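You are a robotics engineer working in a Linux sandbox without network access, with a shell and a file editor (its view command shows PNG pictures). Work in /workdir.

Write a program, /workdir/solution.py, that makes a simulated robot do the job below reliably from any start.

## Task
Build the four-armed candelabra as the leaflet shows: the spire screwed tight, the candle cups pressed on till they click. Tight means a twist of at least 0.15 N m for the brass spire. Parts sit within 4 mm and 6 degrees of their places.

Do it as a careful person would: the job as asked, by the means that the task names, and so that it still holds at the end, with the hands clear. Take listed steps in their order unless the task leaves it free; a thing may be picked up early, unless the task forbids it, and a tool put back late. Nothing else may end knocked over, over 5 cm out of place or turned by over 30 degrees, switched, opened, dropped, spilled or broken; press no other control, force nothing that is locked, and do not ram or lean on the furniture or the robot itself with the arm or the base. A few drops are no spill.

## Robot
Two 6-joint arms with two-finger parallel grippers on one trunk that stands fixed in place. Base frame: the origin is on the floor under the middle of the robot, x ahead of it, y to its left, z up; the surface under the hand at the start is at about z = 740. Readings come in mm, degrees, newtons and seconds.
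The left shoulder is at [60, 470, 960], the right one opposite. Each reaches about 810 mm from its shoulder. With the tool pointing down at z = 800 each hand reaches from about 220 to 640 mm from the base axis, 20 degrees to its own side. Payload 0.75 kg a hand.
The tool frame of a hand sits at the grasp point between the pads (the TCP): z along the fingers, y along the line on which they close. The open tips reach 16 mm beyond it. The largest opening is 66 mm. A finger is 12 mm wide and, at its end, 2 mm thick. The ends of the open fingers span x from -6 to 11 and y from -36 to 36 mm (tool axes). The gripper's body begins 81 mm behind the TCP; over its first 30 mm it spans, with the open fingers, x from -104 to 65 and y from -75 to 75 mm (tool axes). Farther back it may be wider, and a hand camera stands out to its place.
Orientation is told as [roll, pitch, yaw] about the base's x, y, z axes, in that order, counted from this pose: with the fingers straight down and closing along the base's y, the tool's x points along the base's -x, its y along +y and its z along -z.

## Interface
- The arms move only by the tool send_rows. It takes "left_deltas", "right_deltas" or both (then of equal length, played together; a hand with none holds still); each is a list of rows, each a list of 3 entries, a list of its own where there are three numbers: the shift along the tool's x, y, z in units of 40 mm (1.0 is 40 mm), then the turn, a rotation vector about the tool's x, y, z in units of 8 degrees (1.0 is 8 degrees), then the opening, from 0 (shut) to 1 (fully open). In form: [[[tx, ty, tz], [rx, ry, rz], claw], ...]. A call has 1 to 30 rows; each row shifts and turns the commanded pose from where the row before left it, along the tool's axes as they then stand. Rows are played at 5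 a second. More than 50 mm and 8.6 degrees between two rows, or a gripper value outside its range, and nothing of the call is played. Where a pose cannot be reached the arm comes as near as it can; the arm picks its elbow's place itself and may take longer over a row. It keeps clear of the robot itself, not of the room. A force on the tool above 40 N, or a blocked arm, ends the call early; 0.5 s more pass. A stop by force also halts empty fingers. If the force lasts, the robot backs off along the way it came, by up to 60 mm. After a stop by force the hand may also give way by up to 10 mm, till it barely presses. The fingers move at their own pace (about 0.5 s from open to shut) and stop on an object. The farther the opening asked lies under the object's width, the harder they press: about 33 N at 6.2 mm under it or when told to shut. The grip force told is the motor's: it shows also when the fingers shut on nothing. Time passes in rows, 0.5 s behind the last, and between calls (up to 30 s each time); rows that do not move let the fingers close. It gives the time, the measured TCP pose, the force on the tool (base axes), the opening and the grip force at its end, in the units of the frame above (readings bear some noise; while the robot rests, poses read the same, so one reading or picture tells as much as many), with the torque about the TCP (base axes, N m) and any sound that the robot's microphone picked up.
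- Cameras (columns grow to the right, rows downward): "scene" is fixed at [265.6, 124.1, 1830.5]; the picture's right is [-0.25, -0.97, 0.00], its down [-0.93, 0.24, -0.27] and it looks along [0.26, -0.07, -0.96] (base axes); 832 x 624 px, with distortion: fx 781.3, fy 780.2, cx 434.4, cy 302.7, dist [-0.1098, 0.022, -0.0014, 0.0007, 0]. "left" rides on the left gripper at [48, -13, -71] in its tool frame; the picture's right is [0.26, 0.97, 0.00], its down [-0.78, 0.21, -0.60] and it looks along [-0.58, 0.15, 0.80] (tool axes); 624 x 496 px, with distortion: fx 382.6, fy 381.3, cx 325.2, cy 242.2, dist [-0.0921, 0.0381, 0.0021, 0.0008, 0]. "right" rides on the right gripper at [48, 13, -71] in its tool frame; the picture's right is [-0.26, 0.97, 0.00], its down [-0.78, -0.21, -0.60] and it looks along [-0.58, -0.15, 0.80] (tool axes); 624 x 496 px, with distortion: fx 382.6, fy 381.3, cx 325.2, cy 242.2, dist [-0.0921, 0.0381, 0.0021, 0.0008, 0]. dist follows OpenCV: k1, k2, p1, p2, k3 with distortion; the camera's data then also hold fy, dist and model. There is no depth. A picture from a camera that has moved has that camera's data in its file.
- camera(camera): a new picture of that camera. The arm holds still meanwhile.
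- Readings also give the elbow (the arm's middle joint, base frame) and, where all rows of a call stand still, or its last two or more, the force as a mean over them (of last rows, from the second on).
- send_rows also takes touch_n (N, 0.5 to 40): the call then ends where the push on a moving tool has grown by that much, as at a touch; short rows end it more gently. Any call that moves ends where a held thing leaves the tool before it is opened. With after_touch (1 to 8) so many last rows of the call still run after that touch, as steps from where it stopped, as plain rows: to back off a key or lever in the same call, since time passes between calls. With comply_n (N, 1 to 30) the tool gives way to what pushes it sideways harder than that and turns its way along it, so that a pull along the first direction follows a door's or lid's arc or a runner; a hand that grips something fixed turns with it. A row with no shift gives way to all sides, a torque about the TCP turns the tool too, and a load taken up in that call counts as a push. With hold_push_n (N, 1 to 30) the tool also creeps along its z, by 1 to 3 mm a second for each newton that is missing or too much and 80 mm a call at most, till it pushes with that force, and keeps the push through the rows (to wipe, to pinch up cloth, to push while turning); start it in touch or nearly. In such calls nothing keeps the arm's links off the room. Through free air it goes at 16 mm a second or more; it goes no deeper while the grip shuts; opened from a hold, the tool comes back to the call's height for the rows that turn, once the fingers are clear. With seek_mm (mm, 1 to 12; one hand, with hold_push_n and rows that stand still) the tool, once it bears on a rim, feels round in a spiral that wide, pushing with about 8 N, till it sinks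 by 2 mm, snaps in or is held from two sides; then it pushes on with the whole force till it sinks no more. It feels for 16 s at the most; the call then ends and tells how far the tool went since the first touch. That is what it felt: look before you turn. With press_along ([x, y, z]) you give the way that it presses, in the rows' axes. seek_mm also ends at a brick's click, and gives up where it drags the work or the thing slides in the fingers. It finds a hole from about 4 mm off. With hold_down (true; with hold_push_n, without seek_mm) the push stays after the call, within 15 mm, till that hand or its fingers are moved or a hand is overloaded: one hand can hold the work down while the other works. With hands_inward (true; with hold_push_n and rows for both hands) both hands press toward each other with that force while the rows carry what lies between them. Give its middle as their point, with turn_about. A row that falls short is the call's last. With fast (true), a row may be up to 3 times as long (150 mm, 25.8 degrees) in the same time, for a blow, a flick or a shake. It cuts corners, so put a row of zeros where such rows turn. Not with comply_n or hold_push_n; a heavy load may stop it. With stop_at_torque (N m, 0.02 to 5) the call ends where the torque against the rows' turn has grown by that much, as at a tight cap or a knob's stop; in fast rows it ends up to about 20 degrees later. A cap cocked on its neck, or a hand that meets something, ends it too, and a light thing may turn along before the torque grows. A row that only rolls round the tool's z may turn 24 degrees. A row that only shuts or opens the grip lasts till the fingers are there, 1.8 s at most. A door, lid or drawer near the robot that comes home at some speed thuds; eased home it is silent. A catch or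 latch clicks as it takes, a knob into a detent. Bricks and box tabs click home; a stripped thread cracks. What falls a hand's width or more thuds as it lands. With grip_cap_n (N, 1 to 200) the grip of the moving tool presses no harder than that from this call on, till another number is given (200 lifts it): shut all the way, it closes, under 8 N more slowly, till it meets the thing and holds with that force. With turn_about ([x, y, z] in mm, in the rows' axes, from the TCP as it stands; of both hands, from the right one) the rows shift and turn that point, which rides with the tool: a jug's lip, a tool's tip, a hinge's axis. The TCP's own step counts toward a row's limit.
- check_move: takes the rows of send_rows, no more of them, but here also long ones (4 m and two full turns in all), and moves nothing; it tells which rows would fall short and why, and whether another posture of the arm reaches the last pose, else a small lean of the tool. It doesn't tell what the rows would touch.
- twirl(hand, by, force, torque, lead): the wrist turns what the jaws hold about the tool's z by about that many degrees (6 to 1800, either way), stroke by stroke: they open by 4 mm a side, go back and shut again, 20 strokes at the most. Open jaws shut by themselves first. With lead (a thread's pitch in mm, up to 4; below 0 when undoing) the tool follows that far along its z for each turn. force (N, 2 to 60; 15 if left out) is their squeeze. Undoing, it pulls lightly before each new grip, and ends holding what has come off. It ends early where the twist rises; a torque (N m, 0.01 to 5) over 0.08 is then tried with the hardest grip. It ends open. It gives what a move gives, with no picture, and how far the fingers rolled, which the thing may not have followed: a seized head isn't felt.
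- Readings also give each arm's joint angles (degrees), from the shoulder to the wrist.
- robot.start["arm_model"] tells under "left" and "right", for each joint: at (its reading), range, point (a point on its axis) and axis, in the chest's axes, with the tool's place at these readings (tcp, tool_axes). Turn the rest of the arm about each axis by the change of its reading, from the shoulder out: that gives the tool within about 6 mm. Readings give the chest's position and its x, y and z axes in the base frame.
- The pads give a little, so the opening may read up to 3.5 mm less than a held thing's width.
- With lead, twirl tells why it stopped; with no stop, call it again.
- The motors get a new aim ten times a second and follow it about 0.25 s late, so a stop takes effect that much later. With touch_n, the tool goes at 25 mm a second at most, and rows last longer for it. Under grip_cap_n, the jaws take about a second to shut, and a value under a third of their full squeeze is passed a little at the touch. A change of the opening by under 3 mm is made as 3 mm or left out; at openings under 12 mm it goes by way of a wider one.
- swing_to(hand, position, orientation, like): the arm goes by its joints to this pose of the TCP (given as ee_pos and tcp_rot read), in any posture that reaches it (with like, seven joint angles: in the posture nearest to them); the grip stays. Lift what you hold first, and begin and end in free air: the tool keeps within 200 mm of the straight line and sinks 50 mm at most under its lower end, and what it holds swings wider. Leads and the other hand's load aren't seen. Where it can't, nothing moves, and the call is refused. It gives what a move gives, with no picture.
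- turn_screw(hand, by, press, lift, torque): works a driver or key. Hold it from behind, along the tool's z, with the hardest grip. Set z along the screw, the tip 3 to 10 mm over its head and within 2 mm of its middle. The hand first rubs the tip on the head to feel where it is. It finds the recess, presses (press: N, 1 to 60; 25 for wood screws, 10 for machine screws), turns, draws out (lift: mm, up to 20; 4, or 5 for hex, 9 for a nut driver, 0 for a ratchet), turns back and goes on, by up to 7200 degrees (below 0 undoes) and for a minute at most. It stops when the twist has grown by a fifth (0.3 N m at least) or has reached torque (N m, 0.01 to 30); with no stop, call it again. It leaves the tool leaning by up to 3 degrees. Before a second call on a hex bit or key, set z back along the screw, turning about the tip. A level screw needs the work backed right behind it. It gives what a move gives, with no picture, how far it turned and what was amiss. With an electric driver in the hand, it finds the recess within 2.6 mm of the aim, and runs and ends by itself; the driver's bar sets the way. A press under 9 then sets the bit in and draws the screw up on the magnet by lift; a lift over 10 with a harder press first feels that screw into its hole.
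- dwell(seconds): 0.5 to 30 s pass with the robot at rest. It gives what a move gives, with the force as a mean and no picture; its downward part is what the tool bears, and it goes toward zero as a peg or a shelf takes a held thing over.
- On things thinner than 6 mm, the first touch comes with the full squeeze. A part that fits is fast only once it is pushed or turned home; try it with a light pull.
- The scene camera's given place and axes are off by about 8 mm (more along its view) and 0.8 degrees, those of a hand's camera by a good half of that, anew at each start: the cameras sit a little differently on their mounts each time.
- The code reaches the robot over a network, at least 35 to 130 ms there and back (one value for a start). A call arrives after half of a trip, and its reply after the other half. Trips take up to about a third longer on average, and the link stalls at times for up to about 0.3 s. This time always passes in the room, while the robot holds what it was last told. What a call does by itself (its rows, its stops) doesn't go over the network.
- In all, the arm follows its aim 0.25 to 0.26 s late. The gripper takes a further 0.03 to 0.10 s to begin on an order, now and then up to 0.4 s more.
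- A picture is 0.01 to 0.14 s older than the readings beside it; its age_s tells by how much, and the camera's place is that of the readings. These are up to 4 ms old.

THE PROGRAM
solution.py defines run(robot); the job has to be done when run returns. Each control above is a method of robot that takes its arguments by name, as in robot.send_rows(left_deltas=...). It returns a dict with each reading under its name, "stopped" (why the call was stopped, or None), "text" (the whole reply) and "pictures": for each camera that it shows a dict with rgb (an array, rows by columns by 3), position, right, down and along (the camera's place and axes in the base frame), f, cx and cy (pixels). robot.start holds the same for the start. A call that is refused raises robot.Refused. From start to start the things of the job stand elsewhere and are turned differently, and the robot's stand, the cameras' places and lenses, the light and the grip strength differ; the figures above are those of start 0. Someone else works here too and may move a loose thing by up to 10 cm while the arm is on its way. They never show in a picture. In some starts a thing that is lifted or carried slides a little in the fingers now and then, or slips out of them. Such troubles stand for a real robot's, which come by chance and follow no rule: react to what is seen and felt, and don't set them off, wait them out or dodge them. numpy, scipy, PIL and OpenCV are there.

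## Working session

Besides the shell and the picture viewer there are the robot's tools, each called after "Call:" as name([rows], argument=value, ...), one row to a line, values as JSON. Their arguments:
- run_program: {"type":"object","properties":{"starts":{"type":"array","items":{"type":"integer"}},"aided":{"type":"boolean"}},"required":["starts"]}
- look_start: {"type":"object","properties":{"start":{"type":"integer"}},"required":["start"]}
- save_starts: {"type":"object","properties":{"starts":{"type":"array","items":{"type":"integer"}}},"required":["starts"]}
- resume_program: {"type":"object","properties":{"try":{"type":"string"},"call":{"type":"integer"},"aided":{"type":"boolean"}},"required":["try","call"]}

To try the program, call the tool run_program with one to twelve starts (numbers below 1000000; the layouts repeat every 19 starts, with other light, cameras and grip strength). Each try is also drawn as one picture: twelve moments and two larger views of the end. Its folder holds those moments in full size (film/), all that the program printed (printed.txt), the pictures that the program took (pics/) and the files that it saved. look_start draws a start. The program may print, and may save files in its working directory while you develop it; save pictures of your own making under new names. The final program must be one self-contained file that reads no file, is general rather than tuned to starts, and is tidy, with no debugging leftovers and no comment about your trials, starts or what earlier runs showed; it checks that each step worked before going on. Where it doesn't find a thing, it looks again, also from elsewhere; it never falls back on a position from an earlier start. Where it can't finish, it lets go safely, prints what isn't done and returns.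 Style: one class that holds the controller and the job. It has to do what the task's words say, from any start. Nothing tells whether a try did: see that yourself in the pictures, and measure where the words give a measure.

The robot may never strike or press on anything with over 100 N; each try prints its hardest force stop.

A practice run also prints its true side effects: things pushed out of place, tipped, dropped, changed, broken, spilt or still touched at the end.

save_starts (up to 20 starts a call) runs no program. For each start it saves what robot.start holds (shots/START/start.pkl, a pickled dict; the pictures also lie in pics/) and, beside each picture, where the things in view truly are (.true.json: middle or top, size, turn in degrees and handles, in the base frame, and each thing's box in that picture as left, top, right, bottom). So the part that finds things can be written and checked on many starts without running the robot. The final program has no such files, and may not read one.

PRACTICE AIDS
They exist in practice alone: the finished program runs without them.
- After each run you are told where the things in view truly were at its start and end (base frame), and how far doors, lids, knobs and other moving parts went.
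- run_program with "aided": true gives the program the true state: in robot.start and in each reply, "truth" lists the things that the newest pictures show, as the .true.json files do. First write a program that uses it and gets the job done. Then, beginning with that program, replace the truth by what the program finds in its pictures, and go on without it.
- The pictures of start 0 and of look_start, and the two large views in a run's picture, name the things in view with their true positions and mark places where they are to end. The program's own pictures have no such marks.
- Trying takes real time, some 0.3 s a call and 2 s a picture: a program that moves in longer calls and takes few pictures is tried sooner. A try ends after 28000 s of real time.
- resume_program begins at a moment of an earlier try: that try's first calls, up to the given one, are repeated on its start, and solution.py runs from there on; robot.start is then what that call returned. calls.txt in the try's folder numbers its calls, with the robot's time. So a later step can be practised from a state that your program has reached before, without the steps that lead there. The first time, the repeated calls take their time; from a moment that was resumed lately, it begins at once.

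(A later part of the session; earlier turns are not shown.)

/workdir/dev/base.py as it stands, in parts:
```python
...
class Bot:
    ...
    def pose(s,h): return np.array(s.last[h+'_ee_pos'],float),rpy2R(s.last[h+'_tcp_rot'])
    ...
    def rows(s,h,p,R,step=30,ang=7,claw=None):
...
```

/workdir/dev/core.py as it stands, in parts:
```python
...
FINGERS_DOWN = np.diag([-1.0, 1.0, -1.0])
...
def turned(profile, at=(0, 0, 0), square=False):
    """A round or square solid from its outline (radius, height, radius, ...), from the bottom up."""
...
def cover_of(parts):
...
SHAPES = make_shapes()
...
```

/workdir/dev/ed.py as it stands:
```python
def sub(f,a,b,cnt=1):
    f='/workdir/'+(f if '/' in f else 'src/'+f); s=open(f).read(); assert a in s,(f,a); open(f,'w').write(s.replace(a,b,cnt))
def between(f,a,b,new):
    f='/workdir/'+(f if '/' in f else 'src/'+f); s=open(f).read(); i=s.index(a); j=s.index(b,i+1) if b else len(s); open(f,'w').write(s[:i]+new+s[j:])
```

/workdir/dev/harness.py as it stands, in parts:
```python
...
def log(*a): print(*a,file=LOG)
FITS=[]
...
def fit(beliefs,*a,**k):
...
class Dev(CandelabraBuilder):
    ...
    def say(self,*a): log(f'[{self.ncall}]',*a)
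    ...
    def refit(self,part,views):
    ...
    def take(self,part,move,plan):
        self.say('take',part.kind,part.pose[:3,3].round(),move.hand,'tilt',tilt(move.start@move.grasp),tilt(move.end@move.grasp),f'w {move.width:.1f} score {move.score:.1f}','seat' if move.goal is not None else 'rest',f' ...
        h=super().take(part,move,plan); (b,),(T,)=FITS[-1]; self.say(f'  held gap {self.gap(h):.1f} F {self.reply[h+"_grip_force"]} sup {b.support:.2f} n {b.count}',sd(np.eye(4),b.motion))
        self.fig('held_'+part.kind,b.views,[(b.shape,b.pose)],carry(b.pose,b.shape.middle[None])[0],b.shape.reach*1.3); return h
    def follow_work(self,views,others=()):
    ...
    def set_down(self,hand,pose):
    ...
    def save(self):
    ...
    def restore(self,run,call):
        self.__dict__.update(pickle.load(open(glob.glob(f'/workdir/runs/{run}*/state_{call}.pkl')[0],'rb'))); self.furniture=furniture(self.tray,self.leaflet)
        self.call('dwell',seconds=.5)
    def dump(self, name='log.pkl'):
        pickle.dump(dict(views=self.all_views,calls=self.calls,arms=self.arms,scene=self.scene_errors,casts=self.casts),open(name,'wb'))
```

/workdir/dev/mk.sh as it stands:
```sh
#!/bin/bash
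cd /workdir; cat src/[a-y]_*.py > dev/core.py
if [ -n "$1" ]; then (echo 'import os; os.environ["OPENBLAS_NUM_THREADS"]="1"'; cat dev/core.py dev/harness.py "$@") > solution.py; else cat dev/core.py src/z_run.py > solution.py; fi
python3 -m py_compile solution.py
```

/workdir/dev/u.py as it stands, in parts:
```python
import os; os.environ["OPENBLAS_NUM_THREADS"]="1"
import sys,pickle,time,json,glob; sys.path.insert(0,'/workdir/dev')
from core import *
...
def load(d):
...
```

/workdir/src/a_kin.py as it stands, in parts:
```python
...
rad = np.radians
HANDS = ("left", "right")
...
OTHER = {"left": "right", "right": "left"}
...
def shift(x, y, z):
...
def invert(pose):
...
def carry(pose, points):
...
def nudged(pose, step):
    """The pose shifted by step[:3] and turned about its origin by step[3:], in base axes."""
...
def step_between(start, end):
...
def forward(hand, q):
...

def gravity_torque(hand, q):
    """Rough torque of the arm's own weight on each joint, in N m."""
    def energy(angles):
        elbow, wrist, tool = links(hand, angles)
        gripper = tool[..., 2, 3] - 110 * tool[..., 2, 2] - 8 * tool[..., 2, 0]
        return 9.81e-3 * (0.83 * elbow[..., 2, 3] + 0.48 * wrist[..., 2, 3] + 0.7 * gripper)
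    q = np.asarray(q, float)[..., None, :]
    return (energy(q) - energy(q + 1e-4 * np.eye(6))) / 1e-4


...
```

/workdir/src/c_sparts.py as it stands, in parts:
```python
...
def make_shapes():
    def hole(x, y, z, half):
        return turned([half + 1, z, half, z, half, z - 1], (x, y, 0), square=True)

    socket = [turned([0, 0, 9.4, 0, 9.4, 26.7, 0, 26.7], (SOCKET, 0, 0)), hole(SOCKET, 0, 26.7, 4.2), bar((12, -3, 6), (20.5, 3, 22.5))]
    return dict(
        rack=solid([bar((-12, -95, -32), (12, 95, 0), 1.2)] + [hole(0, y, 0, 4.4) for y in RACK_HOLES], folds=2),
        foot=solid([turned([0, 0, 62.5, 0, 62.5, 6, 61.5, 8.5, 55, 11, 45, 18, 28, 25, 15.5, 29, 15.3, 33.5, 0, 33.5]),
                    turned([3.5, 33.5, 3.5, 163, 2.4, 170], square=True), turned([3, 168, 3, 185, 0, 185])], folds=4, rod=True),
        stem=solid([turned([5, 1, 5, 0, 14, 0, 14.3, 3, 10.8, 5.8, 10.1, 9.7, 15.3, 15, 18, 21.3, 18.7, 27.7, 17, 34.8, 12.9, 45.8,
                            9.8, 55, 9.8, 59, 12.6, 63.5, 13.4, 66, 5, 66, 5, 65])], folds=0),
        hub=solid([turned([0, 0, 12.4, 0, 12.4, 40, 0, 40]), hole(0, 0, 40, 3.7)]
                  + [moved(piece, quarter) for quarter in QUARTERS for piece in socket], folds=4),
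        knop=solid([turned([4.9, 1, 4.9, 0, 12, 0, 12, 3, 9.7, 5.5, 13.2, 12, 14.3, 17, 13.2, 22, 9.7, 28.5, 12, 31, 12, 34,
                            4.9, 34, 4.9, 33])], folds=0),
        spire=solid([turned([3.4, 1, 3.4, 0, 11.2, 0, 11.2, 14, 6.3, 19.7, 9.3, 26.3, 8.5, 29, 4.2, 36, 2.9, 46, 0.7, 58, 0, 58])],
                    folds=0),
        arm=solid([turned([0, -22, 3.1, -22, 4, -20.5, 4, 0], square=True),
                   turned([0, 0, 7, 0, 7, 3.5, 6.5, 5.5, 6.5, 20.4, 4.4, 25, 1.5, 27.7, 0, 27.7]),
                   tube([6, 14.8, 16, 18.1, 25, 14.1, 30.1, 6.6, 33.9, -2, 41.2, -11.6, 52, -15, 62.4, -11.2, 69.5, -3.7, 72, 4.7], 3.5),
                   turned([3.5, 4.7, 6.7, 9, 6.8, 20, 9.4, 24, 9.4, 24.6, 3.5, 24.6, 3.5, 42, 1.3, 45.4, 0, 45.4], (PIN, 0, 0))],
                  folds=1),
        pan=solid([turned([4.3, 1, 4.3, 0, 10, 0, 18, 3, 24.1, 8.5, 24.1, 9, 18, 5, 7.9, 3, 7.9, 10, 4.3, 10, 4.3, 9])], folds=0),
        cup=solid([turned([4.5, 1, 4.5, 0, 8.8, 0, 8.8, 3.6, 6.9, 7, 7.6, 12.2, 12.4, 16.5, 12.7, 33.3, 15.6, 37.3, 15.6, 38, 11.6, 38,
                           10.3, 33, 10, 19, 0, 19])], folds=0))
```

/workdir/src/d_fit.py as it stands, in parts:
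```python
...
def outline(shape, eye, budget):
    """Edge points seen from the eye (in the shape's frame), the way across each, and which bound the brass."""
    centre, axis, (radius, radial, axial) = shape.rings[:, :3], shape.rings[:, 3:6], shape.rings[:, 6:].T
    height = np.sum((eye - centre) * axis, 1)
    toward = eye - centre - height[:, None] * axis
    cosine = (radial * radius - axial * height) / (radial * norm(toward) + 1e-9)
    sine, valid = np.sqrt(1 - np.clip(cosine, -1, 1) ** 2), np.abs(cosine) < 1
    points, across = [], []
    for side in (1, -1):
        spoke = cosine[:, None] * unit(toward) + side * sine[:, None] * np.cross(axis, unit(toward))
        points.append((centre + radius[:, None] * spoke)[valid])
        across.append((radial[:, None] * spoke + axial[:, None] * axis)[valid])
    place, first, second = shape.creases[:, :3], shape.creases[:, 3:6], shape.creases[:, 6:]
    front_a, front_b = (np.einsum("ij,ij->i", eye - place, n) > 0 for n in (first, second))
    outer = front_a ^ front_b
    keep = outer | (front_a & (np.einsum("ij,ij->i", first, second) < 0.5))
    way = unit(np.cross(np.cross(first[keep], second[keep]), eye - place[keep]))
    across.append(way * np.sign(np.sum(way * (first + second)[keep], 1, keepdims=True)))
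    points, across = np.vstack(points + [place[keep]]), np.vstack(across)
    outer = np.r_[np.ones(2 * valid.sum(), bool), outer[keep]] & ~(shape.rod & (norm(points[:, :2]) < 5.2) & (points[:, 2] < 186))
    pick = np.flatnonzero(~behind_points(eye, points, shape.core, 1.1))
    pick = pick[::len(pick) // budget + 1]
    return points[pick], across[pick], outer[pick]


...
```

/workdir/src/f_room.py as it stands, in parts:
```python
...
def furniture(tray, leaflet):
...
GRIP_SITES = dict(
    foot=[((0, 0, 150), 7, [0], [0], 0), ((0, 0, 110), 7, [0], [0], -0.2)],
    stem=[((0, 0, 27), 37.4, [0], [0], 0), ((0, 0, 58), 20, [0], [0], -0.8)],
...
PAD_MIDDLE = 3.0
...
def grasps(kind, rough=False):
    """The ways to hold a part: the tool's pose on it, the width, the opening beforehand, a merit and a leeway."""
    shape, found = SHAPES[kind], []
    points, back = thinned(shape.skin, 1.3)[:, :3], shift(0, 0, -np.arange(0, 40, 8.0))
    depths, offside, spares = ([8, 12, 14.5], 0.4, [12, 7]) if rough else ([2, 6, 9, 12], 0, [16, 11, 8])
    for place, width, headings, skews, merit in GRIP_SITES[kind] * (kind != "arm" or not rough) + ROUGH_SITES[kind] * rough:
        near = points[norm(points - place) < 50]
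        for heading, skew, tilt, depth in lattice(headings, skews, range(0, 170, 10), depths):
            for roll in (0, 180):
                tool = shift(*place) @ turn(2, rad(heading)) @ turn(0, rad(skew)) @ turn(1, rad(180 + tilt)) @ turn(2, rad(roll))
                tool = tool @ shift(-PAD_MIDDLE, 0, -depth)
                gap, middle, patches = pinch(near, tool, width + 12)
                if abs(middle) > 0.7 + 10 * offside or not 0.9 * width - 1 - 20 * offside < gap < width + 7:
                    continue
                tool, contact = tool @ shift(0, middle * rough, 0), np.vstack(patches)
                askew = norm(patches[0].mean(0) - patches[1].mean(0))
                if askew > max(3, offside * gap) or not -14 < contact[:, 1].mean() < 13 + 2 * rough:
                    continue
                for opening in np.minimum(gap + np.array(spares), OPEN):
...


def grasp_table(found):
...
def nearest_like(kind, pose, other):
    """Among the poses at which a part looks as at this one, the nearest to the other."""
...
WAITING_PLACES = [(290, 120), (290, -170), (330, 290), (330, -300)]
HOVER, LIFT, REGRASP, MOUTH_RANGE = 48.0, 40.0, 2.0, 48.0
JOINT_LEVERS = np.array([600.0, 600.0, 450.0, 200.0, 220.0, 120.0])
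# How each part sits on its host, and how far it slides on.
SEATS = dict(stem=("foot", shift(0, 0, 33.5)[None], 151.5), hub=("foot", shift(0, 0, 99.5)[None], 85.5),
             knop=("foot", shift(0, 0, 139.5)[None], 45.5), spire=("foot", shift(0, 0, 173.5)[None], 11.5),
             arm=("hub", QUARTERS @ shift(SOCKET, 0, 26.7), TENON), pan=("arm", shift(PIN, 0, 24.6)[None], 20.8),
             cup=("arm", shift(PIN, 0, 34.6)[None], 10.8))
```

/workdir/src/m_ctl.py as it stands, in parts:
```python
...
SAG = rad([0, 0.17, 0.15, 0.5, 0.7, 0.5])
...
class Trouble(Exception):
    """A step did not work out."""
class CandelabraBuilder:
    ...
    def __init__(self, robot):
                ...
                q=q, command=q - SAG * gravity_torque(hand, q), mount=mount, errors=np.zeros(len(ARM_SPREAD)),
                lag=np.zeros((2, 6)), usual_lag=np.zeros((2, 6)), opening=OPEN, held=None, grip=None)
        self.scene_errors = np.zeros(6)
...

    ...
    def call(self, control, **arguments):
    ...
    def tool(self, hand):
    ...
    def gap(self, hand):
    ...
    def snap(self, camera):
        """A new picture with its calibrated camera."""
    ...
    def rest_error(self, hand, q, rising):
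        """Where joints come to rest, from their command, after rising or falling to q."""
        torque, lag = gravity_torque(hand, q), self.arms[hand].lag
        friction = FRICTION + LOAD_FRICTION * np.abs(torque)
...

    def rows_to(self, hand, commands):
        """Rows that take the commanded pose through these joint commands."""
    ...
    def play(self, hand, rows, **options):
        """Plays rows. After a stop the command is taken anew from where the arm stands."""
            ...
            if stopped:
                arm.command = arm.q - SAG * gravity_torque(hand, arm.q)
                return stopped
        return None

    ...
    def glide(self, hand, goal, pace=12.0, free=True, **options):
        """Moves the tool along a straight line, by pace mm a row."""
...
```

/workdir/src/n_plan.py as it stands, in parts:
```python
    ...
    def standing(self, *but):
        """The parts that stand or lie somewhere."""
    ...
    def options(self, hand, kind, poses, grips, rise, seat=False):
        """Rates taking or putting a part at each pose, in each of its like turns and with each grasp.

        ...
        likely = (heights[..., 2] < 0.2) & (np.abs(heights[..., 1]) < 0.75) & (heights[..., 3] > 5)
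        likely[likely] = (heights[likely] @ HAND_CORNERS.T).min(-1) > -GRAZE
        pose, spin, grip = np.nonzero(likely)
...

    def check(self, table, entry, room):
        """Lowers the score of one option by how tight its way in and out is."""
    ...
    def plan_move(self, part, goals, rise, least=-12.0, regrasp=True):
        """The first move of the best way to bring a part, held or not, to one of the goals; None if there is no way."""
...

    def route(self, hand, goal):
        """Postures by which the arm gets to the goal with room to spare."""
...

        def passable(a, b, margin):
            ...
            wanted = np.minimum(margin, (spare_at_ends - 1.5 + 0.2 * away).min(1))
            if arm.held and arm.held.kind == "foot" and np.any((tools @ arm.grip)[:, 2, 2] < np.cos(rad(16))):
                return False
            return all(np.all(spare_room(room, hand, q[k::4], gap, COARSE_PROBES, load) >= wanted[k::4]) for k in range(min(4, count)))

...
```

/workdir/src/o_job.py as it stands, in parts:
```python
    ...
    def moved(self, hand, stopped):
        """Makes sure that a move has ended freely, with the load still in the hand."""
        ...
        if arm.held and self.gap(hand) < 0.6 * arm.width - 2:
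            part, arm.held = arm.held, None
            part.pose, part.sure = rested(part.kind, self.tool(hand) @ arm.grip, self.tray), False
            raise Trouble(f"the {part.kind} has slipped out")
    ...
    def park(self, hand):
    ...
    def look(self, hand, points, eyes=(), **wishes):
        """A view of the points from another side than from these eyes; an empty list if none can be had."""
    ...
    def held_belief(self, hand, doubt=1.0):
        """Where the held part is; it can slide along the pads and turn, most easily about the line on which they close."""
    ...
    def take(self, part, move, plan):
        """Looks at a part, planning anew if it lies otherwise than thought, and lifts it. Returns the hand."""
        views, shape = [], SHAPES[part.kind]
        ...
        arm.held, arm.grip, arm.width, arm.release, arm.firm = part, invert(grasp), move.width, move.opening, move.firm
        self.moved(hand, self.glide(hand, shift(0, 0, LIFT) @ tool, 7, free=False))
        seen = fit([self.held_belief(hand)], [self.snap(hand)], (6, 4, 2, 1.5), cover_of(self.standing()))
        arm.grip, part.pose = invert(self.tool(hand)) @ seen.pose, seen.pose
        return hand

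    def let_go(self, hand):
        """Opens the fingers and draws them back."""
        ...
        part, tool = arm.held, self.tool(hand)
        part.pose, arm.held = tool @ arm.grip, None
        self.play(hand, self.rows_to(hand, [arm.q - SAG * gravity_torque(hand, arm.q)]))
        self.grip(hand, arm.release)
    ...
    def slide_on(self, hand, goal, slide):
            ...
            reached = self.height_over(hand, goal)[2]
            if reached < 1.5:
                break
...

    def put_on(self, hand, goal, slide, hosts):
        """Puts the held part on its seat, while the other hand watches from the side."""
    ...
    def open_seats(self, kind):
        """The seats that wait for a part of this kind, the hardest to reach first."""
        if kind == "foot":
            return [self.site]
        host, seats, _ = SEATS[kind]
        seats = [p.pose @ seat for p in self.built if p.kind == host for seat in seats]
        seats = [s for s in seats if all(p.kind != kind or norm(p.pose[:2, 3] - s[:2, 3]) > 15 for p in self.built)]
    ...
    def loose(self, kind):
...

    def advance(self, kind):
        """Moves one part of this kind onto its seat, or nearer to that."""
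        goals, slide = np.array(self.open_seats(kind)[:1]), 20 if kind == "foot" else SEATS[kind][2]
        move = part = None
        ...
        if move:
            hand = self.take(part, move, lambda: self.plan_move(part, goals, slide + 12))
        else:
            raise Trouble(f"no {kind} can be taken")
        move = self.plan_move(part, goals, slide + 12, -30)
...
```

```bash
cd /workdir && cat > /tmp/e1.py <<'E'
import sys; sys.path.insert(0,'/workdir/dev')
from ed import *
sub('a_kin.py','''def gravity_torque(hand, q):
    """Rough torque of the arm's own weight on each joint, in N m."""''','''def gravity_torque(hand, q, load=0.0):
    """Rough torque on each joint, in N m, of the arm's own weight and of so many kg at the tool."""''')
sub('a_kin.py',"+ 0.7 * gripper)","+ 0.7 * gripper + load * tool[..., 2, 3])")
sub('m_ctl.py',"torque, lag = gravity_torque(hand, q), self.arms[hand].lag","torque, lag = gravity_torque(hand, q, self.arms[hand].load), self.arms[hand].lag")
sub('m_ctl.py',"held=None, grip=None)","held=None, grip=None, load=0.0)")
sub('m_ctl.py',"                arm.command = arm.q - SAG * gravity_torque(hand, arm.q)\n","                arm.command = arm.q - SAG * gravity_torque(hand, arm.q, arm.load)\n")
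sub('f_room.py',"foot=[((0, 0, 150), 7, [0], [0], 0), ((0, 0, 110), 7, [0], [0], -0.2)],","foot=[((0, 0, 48), 7, [0], [0], 0), ((0, 0, 60), 7, [0], [0], -0.3)],")
sub('f_room.py',"HOVER, LIFT,","MASS = dict(foot=0.6, stem=0.3, hub=0.35, knop=0.12, spire=0.08, arm=0.09, pan=0.05, cup=0.06)\nHOVER, LIFT,")
sub('n_plan.py','''    def route(self''','''    def plan_drag(self, foot, site):
        """The best grasp by which to slide the foot, which is too heavy to lift, to the site; None if there is none."""
        room, grips, end = self.room(foot), grasp_table(grasps("foot")), nearest_like("foot", site, foot.pose)
        way = np.array([nudged(foot.pose, share * step_between(foot.pose, end)) for share in np.linspace(0, 1, 6)])
        tables = [self.options(hand, "foot", way, grips, 10) for hand in HANDS]
        while True:
            total = np.array([table.score.mean(0) for table in tables]) + grips.merits
            hand, spin, grip = np.unravel_index(total.argmax(), total.shape)
            table, unchecked = tables[hand], np.flatnonzero(~tables[hand].checked[:, spin, grip])
            if total.max() == -np.inf:
                return None
            if not len(unchecked):
                return SimpleNamespace(score=total.max(), hand=table.hand, start=table.poses[0, spin], end=table.poses[-1, spin],
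                                       grasp=grips.tools[grip], width=grips.widths[grip], opening=grips.openings[grip], firm=True, goal=0)
            self.check(table, (unchecked[0], spin, grip), room)

    def route(self''')
sub('n_plan.py','''            if arm.held and arm.held.kind == "foot" and np.any((tools @ arm.grip)[:, 2, 2] < np.cos(rad(16))):
                return False
''','')
sub('o_job.py','''and lifts it. Returns the hand."""''','''and grips it. Returns the hand."""''')
sub('o_job.py','''        self.moved(hand, self.glide(hand, shift(0, 0, LIFT) @ tool, 7, free=False))
        seen = fit([self.held_belief(hand)], [self.snap(hand)], (6, 4, 2, 1.5), cover_of(self.standing()))
        arm.grip, part.pose = invert(self.tool(hand)) @ seen.pose, seen.pose
        return hand
''','''        arm.load = MASS[part.kind]
        return hand

    def lift(self, hand):
        arm = self.arms[hand]
        self.moved(hand, self.glide(hand, shift(0, 0, LIFT) @ self.tool(hand), 7, free=False))
        seen = fit([self.held_belief(hand)], [self.snap(hand)], (6, 4, 2, 1.5), cover_of(self.standing()))
        arm.grip, arm.held.pose = invert(self.tool(hand)) @ seen.pose, seen.pose

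    def drag(self, hand, site):
        """Slides the held foot to the site, bearing a part of its weight."""
        arm = self.arms[hand]
        goal = nearest_like("foot", site, arm.held.pose) @ invert(arm.grip)
        self.moved(hand, self.glide(hand, goal, 6, free=False))
        behind = step_between(self.tool(hand), goal) * [1, 1, 0, 0, 0, 0]
        self.moved(hand, self.glide(hand, nudged(goal, np.clip(behind, -30, 30)), 6, free=False))
        self.let_go(hand)
''')
sub('o_job.py',"        part.pose, arm.held = tool @ arm.grip, None\n","        part.pose, arm.held, arm.load = tool @ arm.grip, None, 0.0\n")
sub('o_job.py',"            part, arm.held = arm.held, None\n","            part, arm.held, arm.load = arm.held, None, 0.0\n")
sub('o_job.py','''            hand = self.take(part, move, lambda: self.plan_move(part, goals, slide + 12))
''','''            hand = self.take(part, move, lambda: self.plan_move(part, goals, slide + 12))
            self.lift(hand)
''')
sub('o_job.py','''        if kind == "foot":
            self.set_down(hand, move.end)
            self.built.append(part)
        elif move.goal''','''        if move.goal''')
sub('o_job.py','''        if kind == "foot":
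            return [self.site]
''','')
sub('o_job.py','20 if kind == "foot" else SEATS[kind][2]','SEATS[kind][2]')
sub('o_job.py','''    def advance(self, kind):''','''    def stand_foot(self):
        foot = self.loose("foot")[0]
        move = self.plan_drag(foot, self.site)
        if not move:
            raise Trouble("the foot cannot be taken")
        hand = self.take(foot, move, lambda: self.plan_drag(foot, self.site))
        self.drag(hand, self.site)
        self.built.append(foot)
        views = [self.snap(hand)]
        views += self.look(OTHER[hand], carry(foot.pose, SHAPES["foot"].inner), [views[0].pose[:3, 3]], ranges=(250, 300))
        self.refit(foot, views)

    def advance(self, kind):''')
sub('dev/harness.py',"""        h=super().take(part,move,plan); (b,),(T,)=FITS[-1]; self.say(""","""        h=super().take(part,move,plan); self.say(f'  gripped {self.gap(h):.1f}'); return h
    def lift(self,h):
        z=self.tool(h)[2,3]; part=self.arms[h].held; super().lift(h); (b,),(T,)=FITS[-1]; self.say(f'  rose {self.tool(h)[2,3]-z:.1f}',self.reply.get(h+'_mean force'),end='') if 0 else self.say(f'  rose {self.tool(h)[2,3]-z:.1f}',self.reply.get(h+'_mean force'),""")
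sub('dev/harness.py',"""self.say(f'  rose {self.tool(h)[2,3]-z:.1f}',self.reply.get(h+'_mean force'),end='') if 0 else ""","")
sub('dev/harness.py',"""b.shape.reach*1.3); return h""","""b.shape.reach*1.3)""")
sub('dev/harness.py',"""self.furniture=furniture(self.tray,self.leaflet)
""","""self.furniture=furniture(self.tray,self.leaflet)
        for a in self.arms.values(): a.load=getattr(a,'load',0.0)
""")
E
python3 /tmp/e1.py && cat > dev/exp6.py <<'E'
def run(robot):
    b=Dev(robot)
    try:
        b.restore('015',41)
        b.stand_foot(); b.save()
        for kind in ('stem','hub','knop'):
            for i in range(4):
                if any(p.kind==kind for p in b.built): break
                b.advance(kind); b.save()
    except Exception: log(traceback.format_exc())
    finally: b.say(f't={time.time()-b.t0:.0f} cpu={time.process_time():.0f}'); b.dump()
E
dev/mk.sh dev/exp6.py && cat > dev/calls.py <<'E'
from u import *
L=load(sys.argv[1]); h={'l':'left','r':'right'}[sys.argv[2]]; a0,a1=int(sys.argv[3]),int(sys.argv[4])
for n,c,a,r,arms in L['calls']:
    if a0<=n<=a1:
        q,cmd=arms[h]
        print(n,c[:5],a or '',f"t{r['time_s']}",forward(h,q)[:3,3],'cmd+',forward(h,cmd)[:3,3]-forward(h,q)[:3,3],np.degrees(q-cmd),'F',np.array(r.get(h+'_mean force') or r[h+'_wrist_force']),'T',r[h+'_ft_torque'],r[h+'_finger_gap'],r['stopped'] or '')
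E
```

```text
(no output)
```

Call:
resume_program(try="015_start7", call=41, aided=true)

```text
start 7: the program crashed; ended at 75 s after 0 calls; force stops 0; side effects: none; picture: runs/016_start7/film.png
truly, at the start (base frame, mm): candelabra foot middle [507.0, -108.0, 845.0], turned 171.0 degrees; baluster stem middle [441.0, 325.0, 773.0], turned -162.0 degrees; four-way hub middle [606.0, 181.0, 772.0], turned -45.0 degrees; copper knop middle [540.0, 77.0, 769.0], turned -91.0 degrees; scroll arm middle [507.0, 269.0, 781.0], turned 79.0 degrees; drip pan middle [451.0, -244.0, 765.0], turned -90.0 degrees; scroll arm middle [614.0, 312.0, 757.0], turned 72.0 degrees; drip pan middle [451.0, -334.0, 765.0], turned -90.0 degrees; scroll arm middle [483.0, 54.0, 760.0], turned 160.0 degrees; drip pan middle [536.0, -244.0, 765.0], turned -90.0 degrees; scroll arm middle [402.0, 128.0, 755.0], turned -12.0 degrees; drip pan middle [536.0, -334.0, 765.0], turned -90.0 degrees; brass spire middle [613.0, -97.0, 763.0], turned 74.0 degrees; candle cup middle [613.0, 21.0, 765.0], turned 146.0 degrees; candle cup middle [596.0, -311.0, 765.0], turned 114.0 degrees; candle cup middle [573.0, -428.0, 758.0], turned -104.0 degrees
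truly, at the end (base frame, mm): candelabra foot middle [507.0, -108.0, 845.0], turned 171.0 degrees; baluster stem middle [441.0, 325.0, 773.0], turned -162.0 degrees; four-way hub middle [606.0, 181.0, 772.0], turned -45.0 degrees; copper knop middle [540.0, 77.0, 769.0], turned -91.0 degrees; scroll arm middle [507.0, 269.0, 781.0], turned 79.0 degrees; drip pan middle [451.0, -244.0, 765.0], turned -90.0 degrees; scroll arm middle [614.0, 312.0, 757.0], turned 72.0 degrees; drip pan middle [451.0, -334.0, 765.0], turned -90.0 degrees; scroll arm middle [483.0, 54.0, 760.0], turned 160.0 degrees; drip pan middle [536.0, -244.0, 765.0], turned -90.0 degrees; scroll arm middle [402.0, 128.0, 755.0], turned -12.0 degrees; drip pan middle [536.0, -334.0, 765.0], turned -90.0 degrees; brass spire middle [613.0, -97.0, 763.0], turned 74.0 degrees; candle cup middle [613.0, 21.0, 765.0], turned 146.0 degrees; candle cup middle [596.0, -311.0, 765.0], turned 114.0 degrees; candle cup middle [573.0, -428.0, 758.0], turned -104.0 degrees
Traceback (most recent call last):
  File "solution.py", line 1825, in run
    b=Dev(robot)
  File "solution.py", line 1761, in __init__
    self.all_views=[]; self.calls=[]; self.t0=time.time(); self.ncall=0; self.nfig=0; super().__init__(robot); os.makedirs('fig',exist_ok=True)
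                                                                                      ~~~~~~~~~~~~~~~~^^^^^^^
  File "solution.py", line 1051, in __init__
    mount = invert(read_pose(self.reply, hand)) @ told_camera_pose(robot.start["pictures"][hand])
                                                                   ~~~~~~~~~~~~~~~~~~~~~~~^^^^^^
KeyError: 'left'
```

```bash
cd /workdir && python3 - <<'E'
import sys; sys.path.insert(0,'/workdir/dev')
from ed import *
sub('dev/harness.py',"        self.all_views=[];","        for h in HANDS: robot.start['pictures'].setdefault(h,dict(along=[0,0,1.],right=[1.,0,0],position=[0,0,0]))\n        self.all_views=[];")
E
dev/mk.sh dev/exp6.py
```

```text
(no output)
```

Call:
resume_program(try="015_start7", call=41, aided=true)

```text
start 7: the program ran to its end; ended at 295 s after 133 calls; force stops 0; side effects: none; picture: runs/017_start7/film.png
truly, at the start (base frame, mm): candelabra foot middle [507.0, -108.0, 845.0], turned 171.0 degrees; baluster stem middle [441.0, 325.0, 773.0], turned -162.0 degrees; four-way hub middle [606.0, 181.0, 772.0], turned -45.0 degrees; copper knop middle [540.0, 77.0, 769.0], turned -91.0 degrees; scroll arm middle [507.0, 269.0, 781.0], turned 79.0 degrees; drip pan middle [451.0, -244.0, 765.0], turned -90.0 degrees; scroll arm middle [614.0, 312.0, 757.0], turned 72.0 degrees; drip pan middle [451.0, -334.0, 765.0], turned -90.0 degrees; scroll arm middle [483.0, 54.0, 760.0], turned 160.0 degrees; drip pan middle [536.0, -244.0, 765.0], turned -90.0 degrees; scroll arm middle [402.0, 128.0, 755.0], turned -12.0 degrees; drip pan middle [536.0, -334.0, 765.0], turned -90.0 degrees; brass spire middle [613.0, -97.0, 763.0], turned 74.0 degrees; candle cup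 middle [613.0, 21.0, 765.0], turned 146.0 degrees; candle cup middle [596.0, -311.0, 765.0], turned 114.0 degrees; candle cup middle [573.0, -428.0, 758.0], turned -104.0 degrees
truly, at the end (base frame, mm): candelabra foot middle [332.0, 9.0, 833.0], turned 179.0 degrees; baluster stem middle [331.0, 8.0, 807.0], turned 178.0 degrees; four-way hub middle [332.0, 9.0, 860.0], turned -88.0 degrees; copper knop middle [332.0, 9.0, 897.0], turned -131.0 degrees; scroll arm middle [507.0, 269.0, 781.0], turned 79.0 degrees; drip pan middle [451.0, -244.0, 765.0], turned -90.0 degrees; scroll arm middle [614.0, 312.0, 756.0], turned 72.0 degrees; drip pan middle [451.0, -334.0, 765.0], turned -90.0 degrees; scroll arm middle [483.0, 54.0, 760.0], turned 160.0 degrees; drip pan middle [536.0, -244.0, 765.0], turned -90.0 degrees; scroll arm middle [402.0, 128.0, 755.0], turned -12.0 degrees; drip pan middle [536.0, -334.0, 765.0], turned -90.0 degrees; brass spire middle [613.0, -97.0, 763.0], turned 74.0 degrees; candle cup middle [613.0, 21.0, 765.0], turned 146.0 degrees; candle cup middle [596.0, -311.0, 764.0], turned 115.0 degrees; candle cup middle [573.0, -428.0, 758.0], turned -109.0 degrees
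```

```bash
cd /workdir && cat runs/017*/log.txt; head -5 runs/017*/calls.txt; tail -3 runs/017*/calls.txt; python3 dev/calls.py 017 r 40 62
```

```text
[42] take foot [ 506. -106.  748.] right tilt 60 60 w 6.2 score 0.9 seat t=1
[46]   refit foot [1.04, 1.03, 1.08, 0.91, 0.98] [0.2 0.6 0.6][-0.1  0.1  4.9] low 0.3
[48]   refit foot [0.98, 0.99, 1.0, 0.98, 0.94] [-0.  -0.   0.1][ 0.   0.  -1.2] low 0.3
[51]   gripped 6.8
[60]   refit foot [0.88, 0.88, 0.9, 0.79, 0.86] [-0.4  0.6 -0.9][-0.8  0.2  1.5] low 0.4
[60] state saved
[60] take stem [440. 327. 738.] left tilt 60 61 w 35.4 score 0.7 seat t=68
[66]   refit stem [0.85, 0.85, 0.1] [-0.3 -0.4  0.2][-0.5  0.4  0. ] low 1.1
[70]   gripped 35.4
[72]   rose 42.4 [7.25, 0.58, -7.66]   held gap 35.4 F 29.8 sup 0.40 n 136 [-1.3  0.4  0.4][0.5 1.1 0.7]
[76]   work sup 0.37 n 160 [-0.  -0.6 -0.5][ 0.2 -0.1 -0. ] slack [-0.7  0.7  0.8]
[76]   sight seat 0.32/219 [ 0.  -0.2  1. ][ 0. -0. -0.] held 0.46/394 [-0.1  0.1  0.2][ 0.4 -0.4 -0.3] at [ -2.4   0.2 159.9]
[81]   work sup 0.39 n 162 [0.  0.3 0.1][ 0.1 -0.  -0. ] slack [-0.7  0.6  1. ]
[81]   sight seat 0.36/212 [ 0.  -0.1 -0. ][ 0.  -0.1  0. ] held 0.46/396 [-0.1  0.   0. ][ 0.  -0.1  0. ] at [ -0.    0.  156.7]
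[91]   slide 151.5 [  0.1   0.2 156.3] [  0.6  -0.6 148.9] [  0.2  -0.6 141.4] [  0.8  -0.2 134. ] [  0.3  -0.2 125.6] [-0.2 -0.7 91.1] [ 0.6 -0.  57.4] [-0.9 -0.1 22.3] [-0.5 -1.3  0.6]
[96]   work sup 0.30 n 312 [0.3 0.5 0.5][ 0.  -0.1 -0. ] slack [-0.4  0.7  1.2]
[96]   seated stem [-0.4 -1.1  0.3] sup 0.37/369 [-0.5  0.1  0.1]
[96] state saved
[96] take hub [605. 182. 749.] left tilt 40 40 w 24.3 score 0.3 seat t=160
[101]   refit hub [0.95, 0.93, 0.34] [-0.3  0.3 -0.1][-0.2  0.4  0.1] low -0.1
[105]   gripped 24.8
[107]   rose 41.5 [4.7, -0.71, -9.4]   held gap 24.8 F 29.9 sup 0.44 n 135 [-0.2 -0.2  0.2][-0.2  0.2 -0. ]
[111]   work sup 0.32 n 380 [-0.1  0.2 -1. ][-0.  0. -0.] slack [-0.5  1.  -0.8]
[111]   sight seat 0.26/153 [-0.1 -0.1 -0.6][-0.  -0.1  0. ] held 0.35/376 [ 0.2 -0.1 -0.3][ 0.  -0.5 -0.1] at [-0.5  0.2 96.2]
[116]   work sup 0.34 n 356 [-0.3  0.  -0.3][-0. -0. -0.] slack [-0.8  0.9 -0.9]
[116]   sight seat 0.27/132 [-0.  -0.1 -0.5][-0.  0.  0.] held 0.33/411 [ 0.  -0.  -0.1][ 0. -0. -0.] at [ 0.   1.3 86.8]
[121]   work sup 0.32 n 373 [ 0.2  0.  -0.1][-0.  0. -0.] slack [-0.7  0.6 -0.9]
[121]   sight seat 0.31/125 [-0.1  0.  -0.3][-0.  0. -0.] held 0.33/388 [-0.  -0.   0.1][0.  0.1 0.1] at [ 0.  -0.  89.7]
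[134]   slide 85.5 [ 0.  -0.  89.7] [-0.7  1.1 79.5] [-0.4  0.9 70.7] [-0.5  0.2 61.7] [-0.3  0.6 26. ] [-0.1  0.1  2.9] [-0.1  0.   2.9] [-0.   0.1  3. ] [0.1 0.2 3. ] [0.  0.3 3. ] [-0.   0.3  2.9] [-0.   0.2  3. ] [-0.1  0.6  2.9] [0.  0.5 2.9]
[139]   work sup 0.40 n 404 [ 0.1 -0.1  0.7][-0.1  0.  -0. ] slack [-0.6  0.4 -0.1]
[139]   seated hub [0.  0.1 2. ] sup 0.29/624 [0.1 0.1 3.2]
[139] state saved
[139] take knop [539.  79. 750.] left tilt 20 20 w 27.0 score 0.4 seat t=266
[144]   refit knop [0.87, 0.87, 0.83] [ 0.   0.4 -0.1][-0.2  0.2  0. ] low 1.5
[148]   gripped 27.5
[150]   rose 43.4 [-0.18, 0.33, -5.82]   held gap 27.5 F 29.6 sup 0.48 n 144 [-1.4  0.4 -0.4][ 0.1 -0.7  0.1]
[154]   work sup 0.37 n 521 [0.3 0.3 0.1][ 0.2  0.  -0.1] slack [-0.6  0.3  0.7]
[154]   sight seat 0.32/487 [ 0.1  0.1 -0.1][-0.1  0.  -0.1] held 0.42/376 [-0.1  0.1  0.1][-0.1  0.4 -0. ] at [ 0.4  1.7 56.5]
[157]   work sup 0.38 n 523 [ 0.1 -0.1 -0. ][ 0.1  0.  -0. ] slack [-0.4  0.3  0.7]
[157]   sight seat 0.33/439 [ 0.2  0.1 -0.2][-0.1  0.1 -0. ] held 0.39/380 [-0.   0.   0.1][-0.   0.1 -0. ] at [ 0.6  0.1 49.6]
[169]   slide 45.5 [ 0.6  0.1 49.6] [ 1.2 -0.3 40.8] [ 0.6 -0.1 31.4] [ 0.3  0.1 21.9] [-1.5 -0.7  2. ] [-1.5 -0.7  2. ] [-1.5 -0.6  2. ] [-1.5 -0.6  2. ] [-1.6 -0.7  2. ] [-1.3 -0.7  1.9] [-1.5 -0.7  2. ] [-1.6 -0.7  2. ] [-0.2 -0.1  2.2]
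[174]   work sup 0.34 n 531 [ 0.1 -0.1  0.2][ 0. -0.  0.] slack [-0.4  0.3  0.9]
[174]   seated knop [-0.1  0.1  1.8] sup 0.39/590 [-0.2 -0.  -0.1]
[174] state saved
[174] t=346 cpu=12
1 3.2 s send_rows
2 5.7 s send_rows
3 7.9 s send_rows
4 8.0 s camera
5 12.7 s send_rows
172 295.4 s send_rows
173 295.4 s camera
174 295.5 s camera
42 dwell {'seconds': 0.5} t75.8 [ 378.1 -470.9 1127.1] cmd+ [ 0.1 -0.4 12.6] [ 0.3  1.1  1.  -0.4  0.3 -0.2] F [ 0.7  0.5 -4.2] T [-0.1, -0.01, 0.09] 66.0 
43 send_  t80.4 [446.9 -93.7 841.5] cmd+ [2.2 2.8 7.4] [-0.1  0.5  0.6  0.2 -0.2 -0. ] F [1.1 1.3 3. ] T [-0.06, 0.13, 0.02] 66.0 
45 send_  t86.0 [ 490.8 -145.2  822.4] cmd+ [ 3.8 -0.4  7.1] [ 0.2  0.6  0.3 -0.  -0.1 -0. ] F [1.2 1.5 3.4] T [-0.18, 0.01, -0.04] 66.0 
47 send_  t87.9 [ 494.  -145.8  822.7] cmd+ [ 8.2  1.  11.3] [ 0.3  0.5  1.3  0.1 -0.5 -0.3] F [-8.4 -2.2  3.5] T [-0.06, -0.11, -0.12] 66.0 
49 send_  t89.7 [ 498.  -125.1  812.6] cmd+ [ 5.5  5.8 11.2] [-0.4  0.6  0.9 -0.8  0.2  0.3] F [-7.4 -4.   4.2] T [0.01, 0.0, 0.16] 22.4 
50 send_  t91.7 [ 502.6 -104.7  800.3] cmd+ [ 4.5  6.5 12. ] [-0.4  0.7  1.1  0.   0.1 -0.3] F [-7.  -4.3  4.9] T [0.03, 0.06, 0.11] 22.4 
51 send_  t93.2 [ 502.3 -104.3  800.4] cmd+ [ 4.8  6.1 11.9] [-0.4  0.7  1.   0.   0.2 -0.3] F [-5.8 -4.9  4.6] T [-0.15, 0.03, 0.01] 6.8 
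52 send_  t99.8 [364.3 -16.4 797.3] cmd+ [-45.2  32.    2.4] [-6.4  0.1 -0.5 -4.6  0.5  1.8] F [ 6.9  2.1 -9.1] T [0.02, -0.31, 0.12] 7.1 
53 send_  t102.1 [327.6   4.3 791.1] cmd+ [-8.5 11.3  8.6] [-1.4  0.4  0.8  0.  -0.3 -0.1] F [-0.8 -7.2  6.2] T [-0.07, -0.04, -0.1] 6.8 
54 send_  t103.8 [325.3  10.8 791.2] cmd+ [-10.8  16.   14.1] [-1.8  0.6  1.2  0.2 -0.7  0.3] F [ -1.4 -10.2   3.2] T [0.06, 0.09, 0.06] 6.8 
55 send_  t104.6 [325.3  10.8 791.1] cmd+ [ 3.2  4.7 14.2] [ 0.   1.2  0.3 -0.1 -0.3 -0. ] F [1.2 2.7 0.4] T [-0.06, -0.05, -0.09] 6.8 
56 send_  t106.1 [325.2  10.7 791.1] cmd+ [ 3.2  4.8 14.2] [ 0.   1.2  0.4 -0.1 -0.3 -0. ] F [ 1.5  2.3 -2.3] T [-0.03, -0.04, -0.03] 21.8 
57 send_  t108.5 [324.1 -30.5 815. ] cmd+ [ 4.9  2.5 17.9] [ 0.3  2.   0.   0.1 -0.3  0.2] F [ 4.7  6.  -6.3] T [-0.08, 0.05, -0.18] 21.8 
59 send_  t112.8 [324.  -30.9 815.4] cmd+ [ 5.   2.9 17.5] [ 0.3  1.9  0.2  0.1 -0.2  0.2] F [ 4.   5.  -5.7] T [-0.13, 0.08, -0.16] 21.8 
61 send_  t119.6 [ 376.3 -473.6 1126.3] cmd+ [-0.2 -1.2 14.1] [ 0.2  1.   1.3 -0.   0.  -0.4] F [ 0.1  0.4 -5.2] T [0.0, -0.07, 0.11] 21.8 
62 send_  t123.4 [ 376.7 -474.  1127.5] cmd+ [-0.6 -0.7 12.8] [ 0.2  1.   1.1 -0.   0.  -0.4] F [ 0.5  0.9 -4.1] T [0.03, -0.09, 0.04] 21.8 
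```

```bash
cd /workdir && python3 - <<'E'
import sys; sys.path.insert(0,'/workdir/dev')
from ed import *
sub('c_sparts.py',"15.5, 29, 15.3, 33.5, 0, 33.5]","15.5, 29.5, 15.3, 34, 0, 34]")
sub('c_sparts.py',"turned([3.5, 33.5, 3.5, 163, 2.4, 170], square=True), turned([3, 168, 3, 185, 0, 185])","turned([3.5, 34, 3.5, 164, 2.4, 171], square=True), turned([3, 169, 3, 186, 0, 186])")
sub('d_fit.py',"points[:, 2] < 186)","points[:, 2] < 187)")
sub('f_room.py','''shift(0, 0, 33.5)[None], 151.5), hub=("foot", shift(0, 0, 99.5)[None], 85.5),
             knop=("foot", shift(0, 0, 139.5)[None], 45.5), spire=("foot", shift(0, 0, 173.5)[None], 11.5),''','''shift(0, 0, 34)[None], 152), hub=("foot", shift(0, 0, 100)[None], 86),
             knop=("foot", shift(0, 0, 140)[None], 46), spire=("foot", shift(0, 0, 174)[None], 12),''')
sub('f_room.py',"tool = tool @ shift(-PAD_MIDDLE, 0, -depth)",'tool = tool @ shift(-PAD_MIDDLE * (kind != "spire" or tilt > 0), 0, -depth)')
sub('n_plan.py',"        likely[likely] = (heights",'''        if seat and kind == "spire":
            likely &= grips.tools[:, 2, 2] < -np.cos(rad(6))
        likely[likely] = (heights''')
sub('o_job.py',"            if reached < 1.5:","            if reached < 3:")
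sub('o_job.py','''                self.let_go(hand)
                return goal,''','''                if part.kind == "spire":
                    self.screw(hand, goal)
                self.let_go(hand)
                return goal,''')
sub('o_job.py','''    def put_on(self''','''    def screw(self, hand, goal):
        pass

    def put_on(self''')
E
cat > dev/exp7.py <<'E'
class X(Dev):
    def screw(self,hand,goal):
        self.save(); raise Trouble('stop here')
def run(robot):
    b=X(robot)
    try:
        b.restore('017',174)
        for h in HANDS:
            a=b.arms[h]; b.park(h); b.say(h,'err before',np.degrees(a.q-a.command).round(2),'lag',np.degrees(a.usual_lag).round(2))
            T=forward(h,a.command); rot=Rotation.from_matrix(T[:3,:3]@FINGERS_DOWN).as_euler('xyz',degrees=True)
            r=b.call('swing_to',hand=h,position=T[:3,3].tolist(),orientation=rot.tolist(),like=np.insert(np.degrees(a.command),2,0).tolist())
            b.say(h,'err after',np.degrees(a.q-a.command).round(2),r['time_s'],r['text'][:200])
            b.play(h,b.rows_to(h,[a.command]*5)); b.say(h,'err later',np.degrees(a.q-a.command).round(2))
        for kind in ('spire',):
            for i in range(4):
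                if any(p.kind==kind for p in b.built): break
                b.advance(kind); b.save()
    except Exception: log(traceback.format_exc())
    finally: b.say(f't={time.time()-b.t0:.0f} cpu={time.process_time():.0f}'); b.dump()
E
dev/mk.sh dev/exp7.py
```

```text
(no output)
```

Call:
resume_program(try="017_start7", call=174, aided=true)

```text
start 7: the program ran to its end; ended at 351 s after 32 calls; force stops 0; side effects: none; picture: runs/018_start7/film.png
truly, at the start (base frame, mm): candelabra foot middle [507.0, -108.0, 845.0], turned 171.0 degrees; baluster stem middle [441.0, 325.0, 773.0], turned -162.0 degrees; four-way hub middle [606.0, 181.0, 772.0], turned -45.0 degrees; copper knop middle [540.0, 77.0, 769.0], turned -91.0 degrees; scroll arm middle [507.0, 269.0, 781.0], turned 79.0 degrees; drip pan middle [451.0, -244.0, 765.0], turned -90.0 degrees; scroll arm middle [614.0, 312.0, 757.0], turned 72.0 degrees; drip pan middle [451.0, -334.0, 765.0], turned -90.0 degrees; scroll arm middle [483.0, 54.0, 760.0], turned 160.0 degrees; drip pan middle [536.0, -244.0, 765.0], turned -90.0 degrees; scroll arm middle [402.0, 128.0, 755.0], turned -12.0 degrees; drip pan middle [536.0, -334.0, 765.0], turned -90.0 degrees; brass spire middle [613.0, -97.0, 763.0], turned 74.0 degrees; candle cup middle [613.0, 21.0, 765.0], turned 146.0 degrees; candle cup middle [596.0, -311.0, 765.0], turned 114.0 degrees; candle cup middle [573.0, -428.0, 758.0], turned -104.0 degrees
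truly, at the end (base frame, mm): candelabra foot middle [332.0, 9.0, 833.0], turned 179.0 degrees; baluster stem middle [331.0, 8.0, 807.0], turned 178.0 degrees; four-way hub middle [332.0, 9.0, 860.0], turned -88.0 degrees; copper knop middle [332.0, 9.0, 897.0], turned -131.0 degrees; scroll arm middle [507.0, 269.0, 781.0], turned 79.0 degrees; drip pan middle [451.0, -244.0, 765.0], turned -90.0 degrees; scroll arm middle [614.0, 312.0, 756.0], turned 72.0 degrees; drip pan middle [451.0, -334.0, 765.0], turned -90.0 degrees; scroll arm middle [483.0, 54.0, 760.0], turned 160.0 degrees; drip pan middle [536.0, -244.0, 765.0], turned -90.0 degrees; scroll arm middle [402.0, 128.0, 755.0], turned -12.0 degrees; drip pan middle [536.0, -334.0, 765.0], turned -90.0 degrees; brass spire middle [291.0, -178.0, 769.0], turned -8.0 degrees; candle cup middle [613.0, 21.0, 765.0], turned 146.0 degrees; candle cup middle [596.0, -311.0, 764.0], turned 115.0 degrees; candle cup middle [573.0, -428.0, 758.0], turned -109.0 degrees
```

```bash
cd /workdir && cat runs/018*/log.txt
```

```text
[176] left err before [ 0.3  0.7  0.4 -0.1  0.2 -0.3] lag [[ 0.  -0.   0.1  0.1 -0.1  0.2]
 [ 0.   0.1  0.3 -0.1  0.  -0.1]]
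[177] left err after [ 0.3  0.7  0.4 -0.   0.3 -0.3] 301.7 time_s: 301.7
left_ee_pos: [375.9, 466.2, 1129.0]
left_tcp_rot: [-2.4, -20.6, 1.0]
left_wrist_force: [1.7, 0.0, 0.0]
left_ft_torque: [-0.04, -0.07, -0.09]
left_finger_gap: 42.8
left_grip_force: 0.0
le
[178] left err later [ 0.3  0.7  0.4 -0.1  0.3 -0.2]
[179] right err before [-0.2  0.9  1.1  0.2  0.1 -0.1] lag [[-0.1  0.1  0.2  0.1  0.   0. ]
 [-0.   0.1  0.2 -0.1 -0.  -0.1]]
[180] right err after [-0.2  0.9  1.   0.1  0.2 -0.2] 308.5 time_s: 308.5
left_ee_pos: [375.8, 466.4, 1129.3]
left_tcp_rot: [-2.4, -20.6, 1.1]
left_wrist_force: [0.4, -0.3, -0.7]
left_ft_torque: [-0.01, -0.09, -0.11]
left_finger_gap: 42.8
left_grip_force: 0.0

[181] right err later [-0.2  0.9  0.9  0.1  0.1 -0.2]
[181] take spire [ 638. -108.  761.] right tilt 36 60 w 17.9 score -3.4 rest t=14
[185]   refit spire [0.74, 0.74] [-0.2 -0.2 -0.5][-0.3 -0.6 -0.6] low 1.0
[189]   gripped 18.4
[191]   rose 43.4 [2.57, 2.74, -6.19]   held gap 18.4 F 30.1 sup 0.50 n 185 [ 0.6  0.4 -0.4][-1.7 -1.8  1.8]
[191]   set down [ 290. -180.  737.] 58
[198] state saved
[198] take spire [ 291. -179.  737.] right tilt 1 0 w 17.0 score 0.2 seat t=58
[202]   refit spire [0.65, 0.63] [-1.1  1.4  1.8][0.9 0.7 0. ] low 1.5
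[204]   refit spire [0.53, 0.55] [-0.6  1.2 -0.3][-2.2 -1.2  0. ] low 1.4
[206]   refit spire [0.53, 0.49] [0. 0. 0.][0. 0. 0.] low 1.4
Traceback (most recent call last):
  File "solution.py", line 1848, in run
    b.advance(kind); b.save()
    ~~~~~~~~~^^^^^^
  File "solution.py", line 1717, in advance
    hand = self.take(part, move, lambda: self.plan_move(part, goals, slide + 12))
  File "solution.py", line 1796, in take
    h=super().take(part,move,plan); self.say(f'  gripped {self.gap(h):.1f}'); return h
  File "solution.py", line 1537, in take
    if self.refit(part, views) < 2.5:
       ~~~~~~~~~~^^^^^^^^^^^^^
  File "solution.py", line 1790, in refit
    try: return super().refit(part,views)
                ~~~~~~~~~~~~~^^^^^^^^^^^^
  File "solution.py", line 1509, in refit
    raise Trouble(f"the {part.kind} is not where it was")
<run_path>.Trouble: the spire is not where it was

[206] t=74 cpu=6
```

```bash
cd /workdir && cat > dev/figs.py <<'E'
import sys,glob,cv2,numpy as np
run=sys.argv[1]; pats=sys.argv[2:] or ['']
fs=sorted(f for f in glob.glob(f'/workdir/runs/{run}*/fig/*.jpg') if any(p in f.split('/')[-1] for p in pats))
ims=[cv2.imread(f) for f in fs]; rows=[]; cur=[]; W=1650
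for im in ims:
    if sum(i.shape[1] for i in cur)+im.shape[1]>W: rows.append(cur); cur=[]
    cur.append(im)
rows.append(cur); rows=[np.hstack(r) for r in rows]; W=max(r.shape[1] for r in rows)
cv2.imwrite('/workdir/view/f.png',np.vstack([np.pad(r,((0,0),(0,W-r.shape[1]),(0,0))) for r in rows])); print(len(fs))
E
python3 dev/figs.py 018
```

```text
5
```

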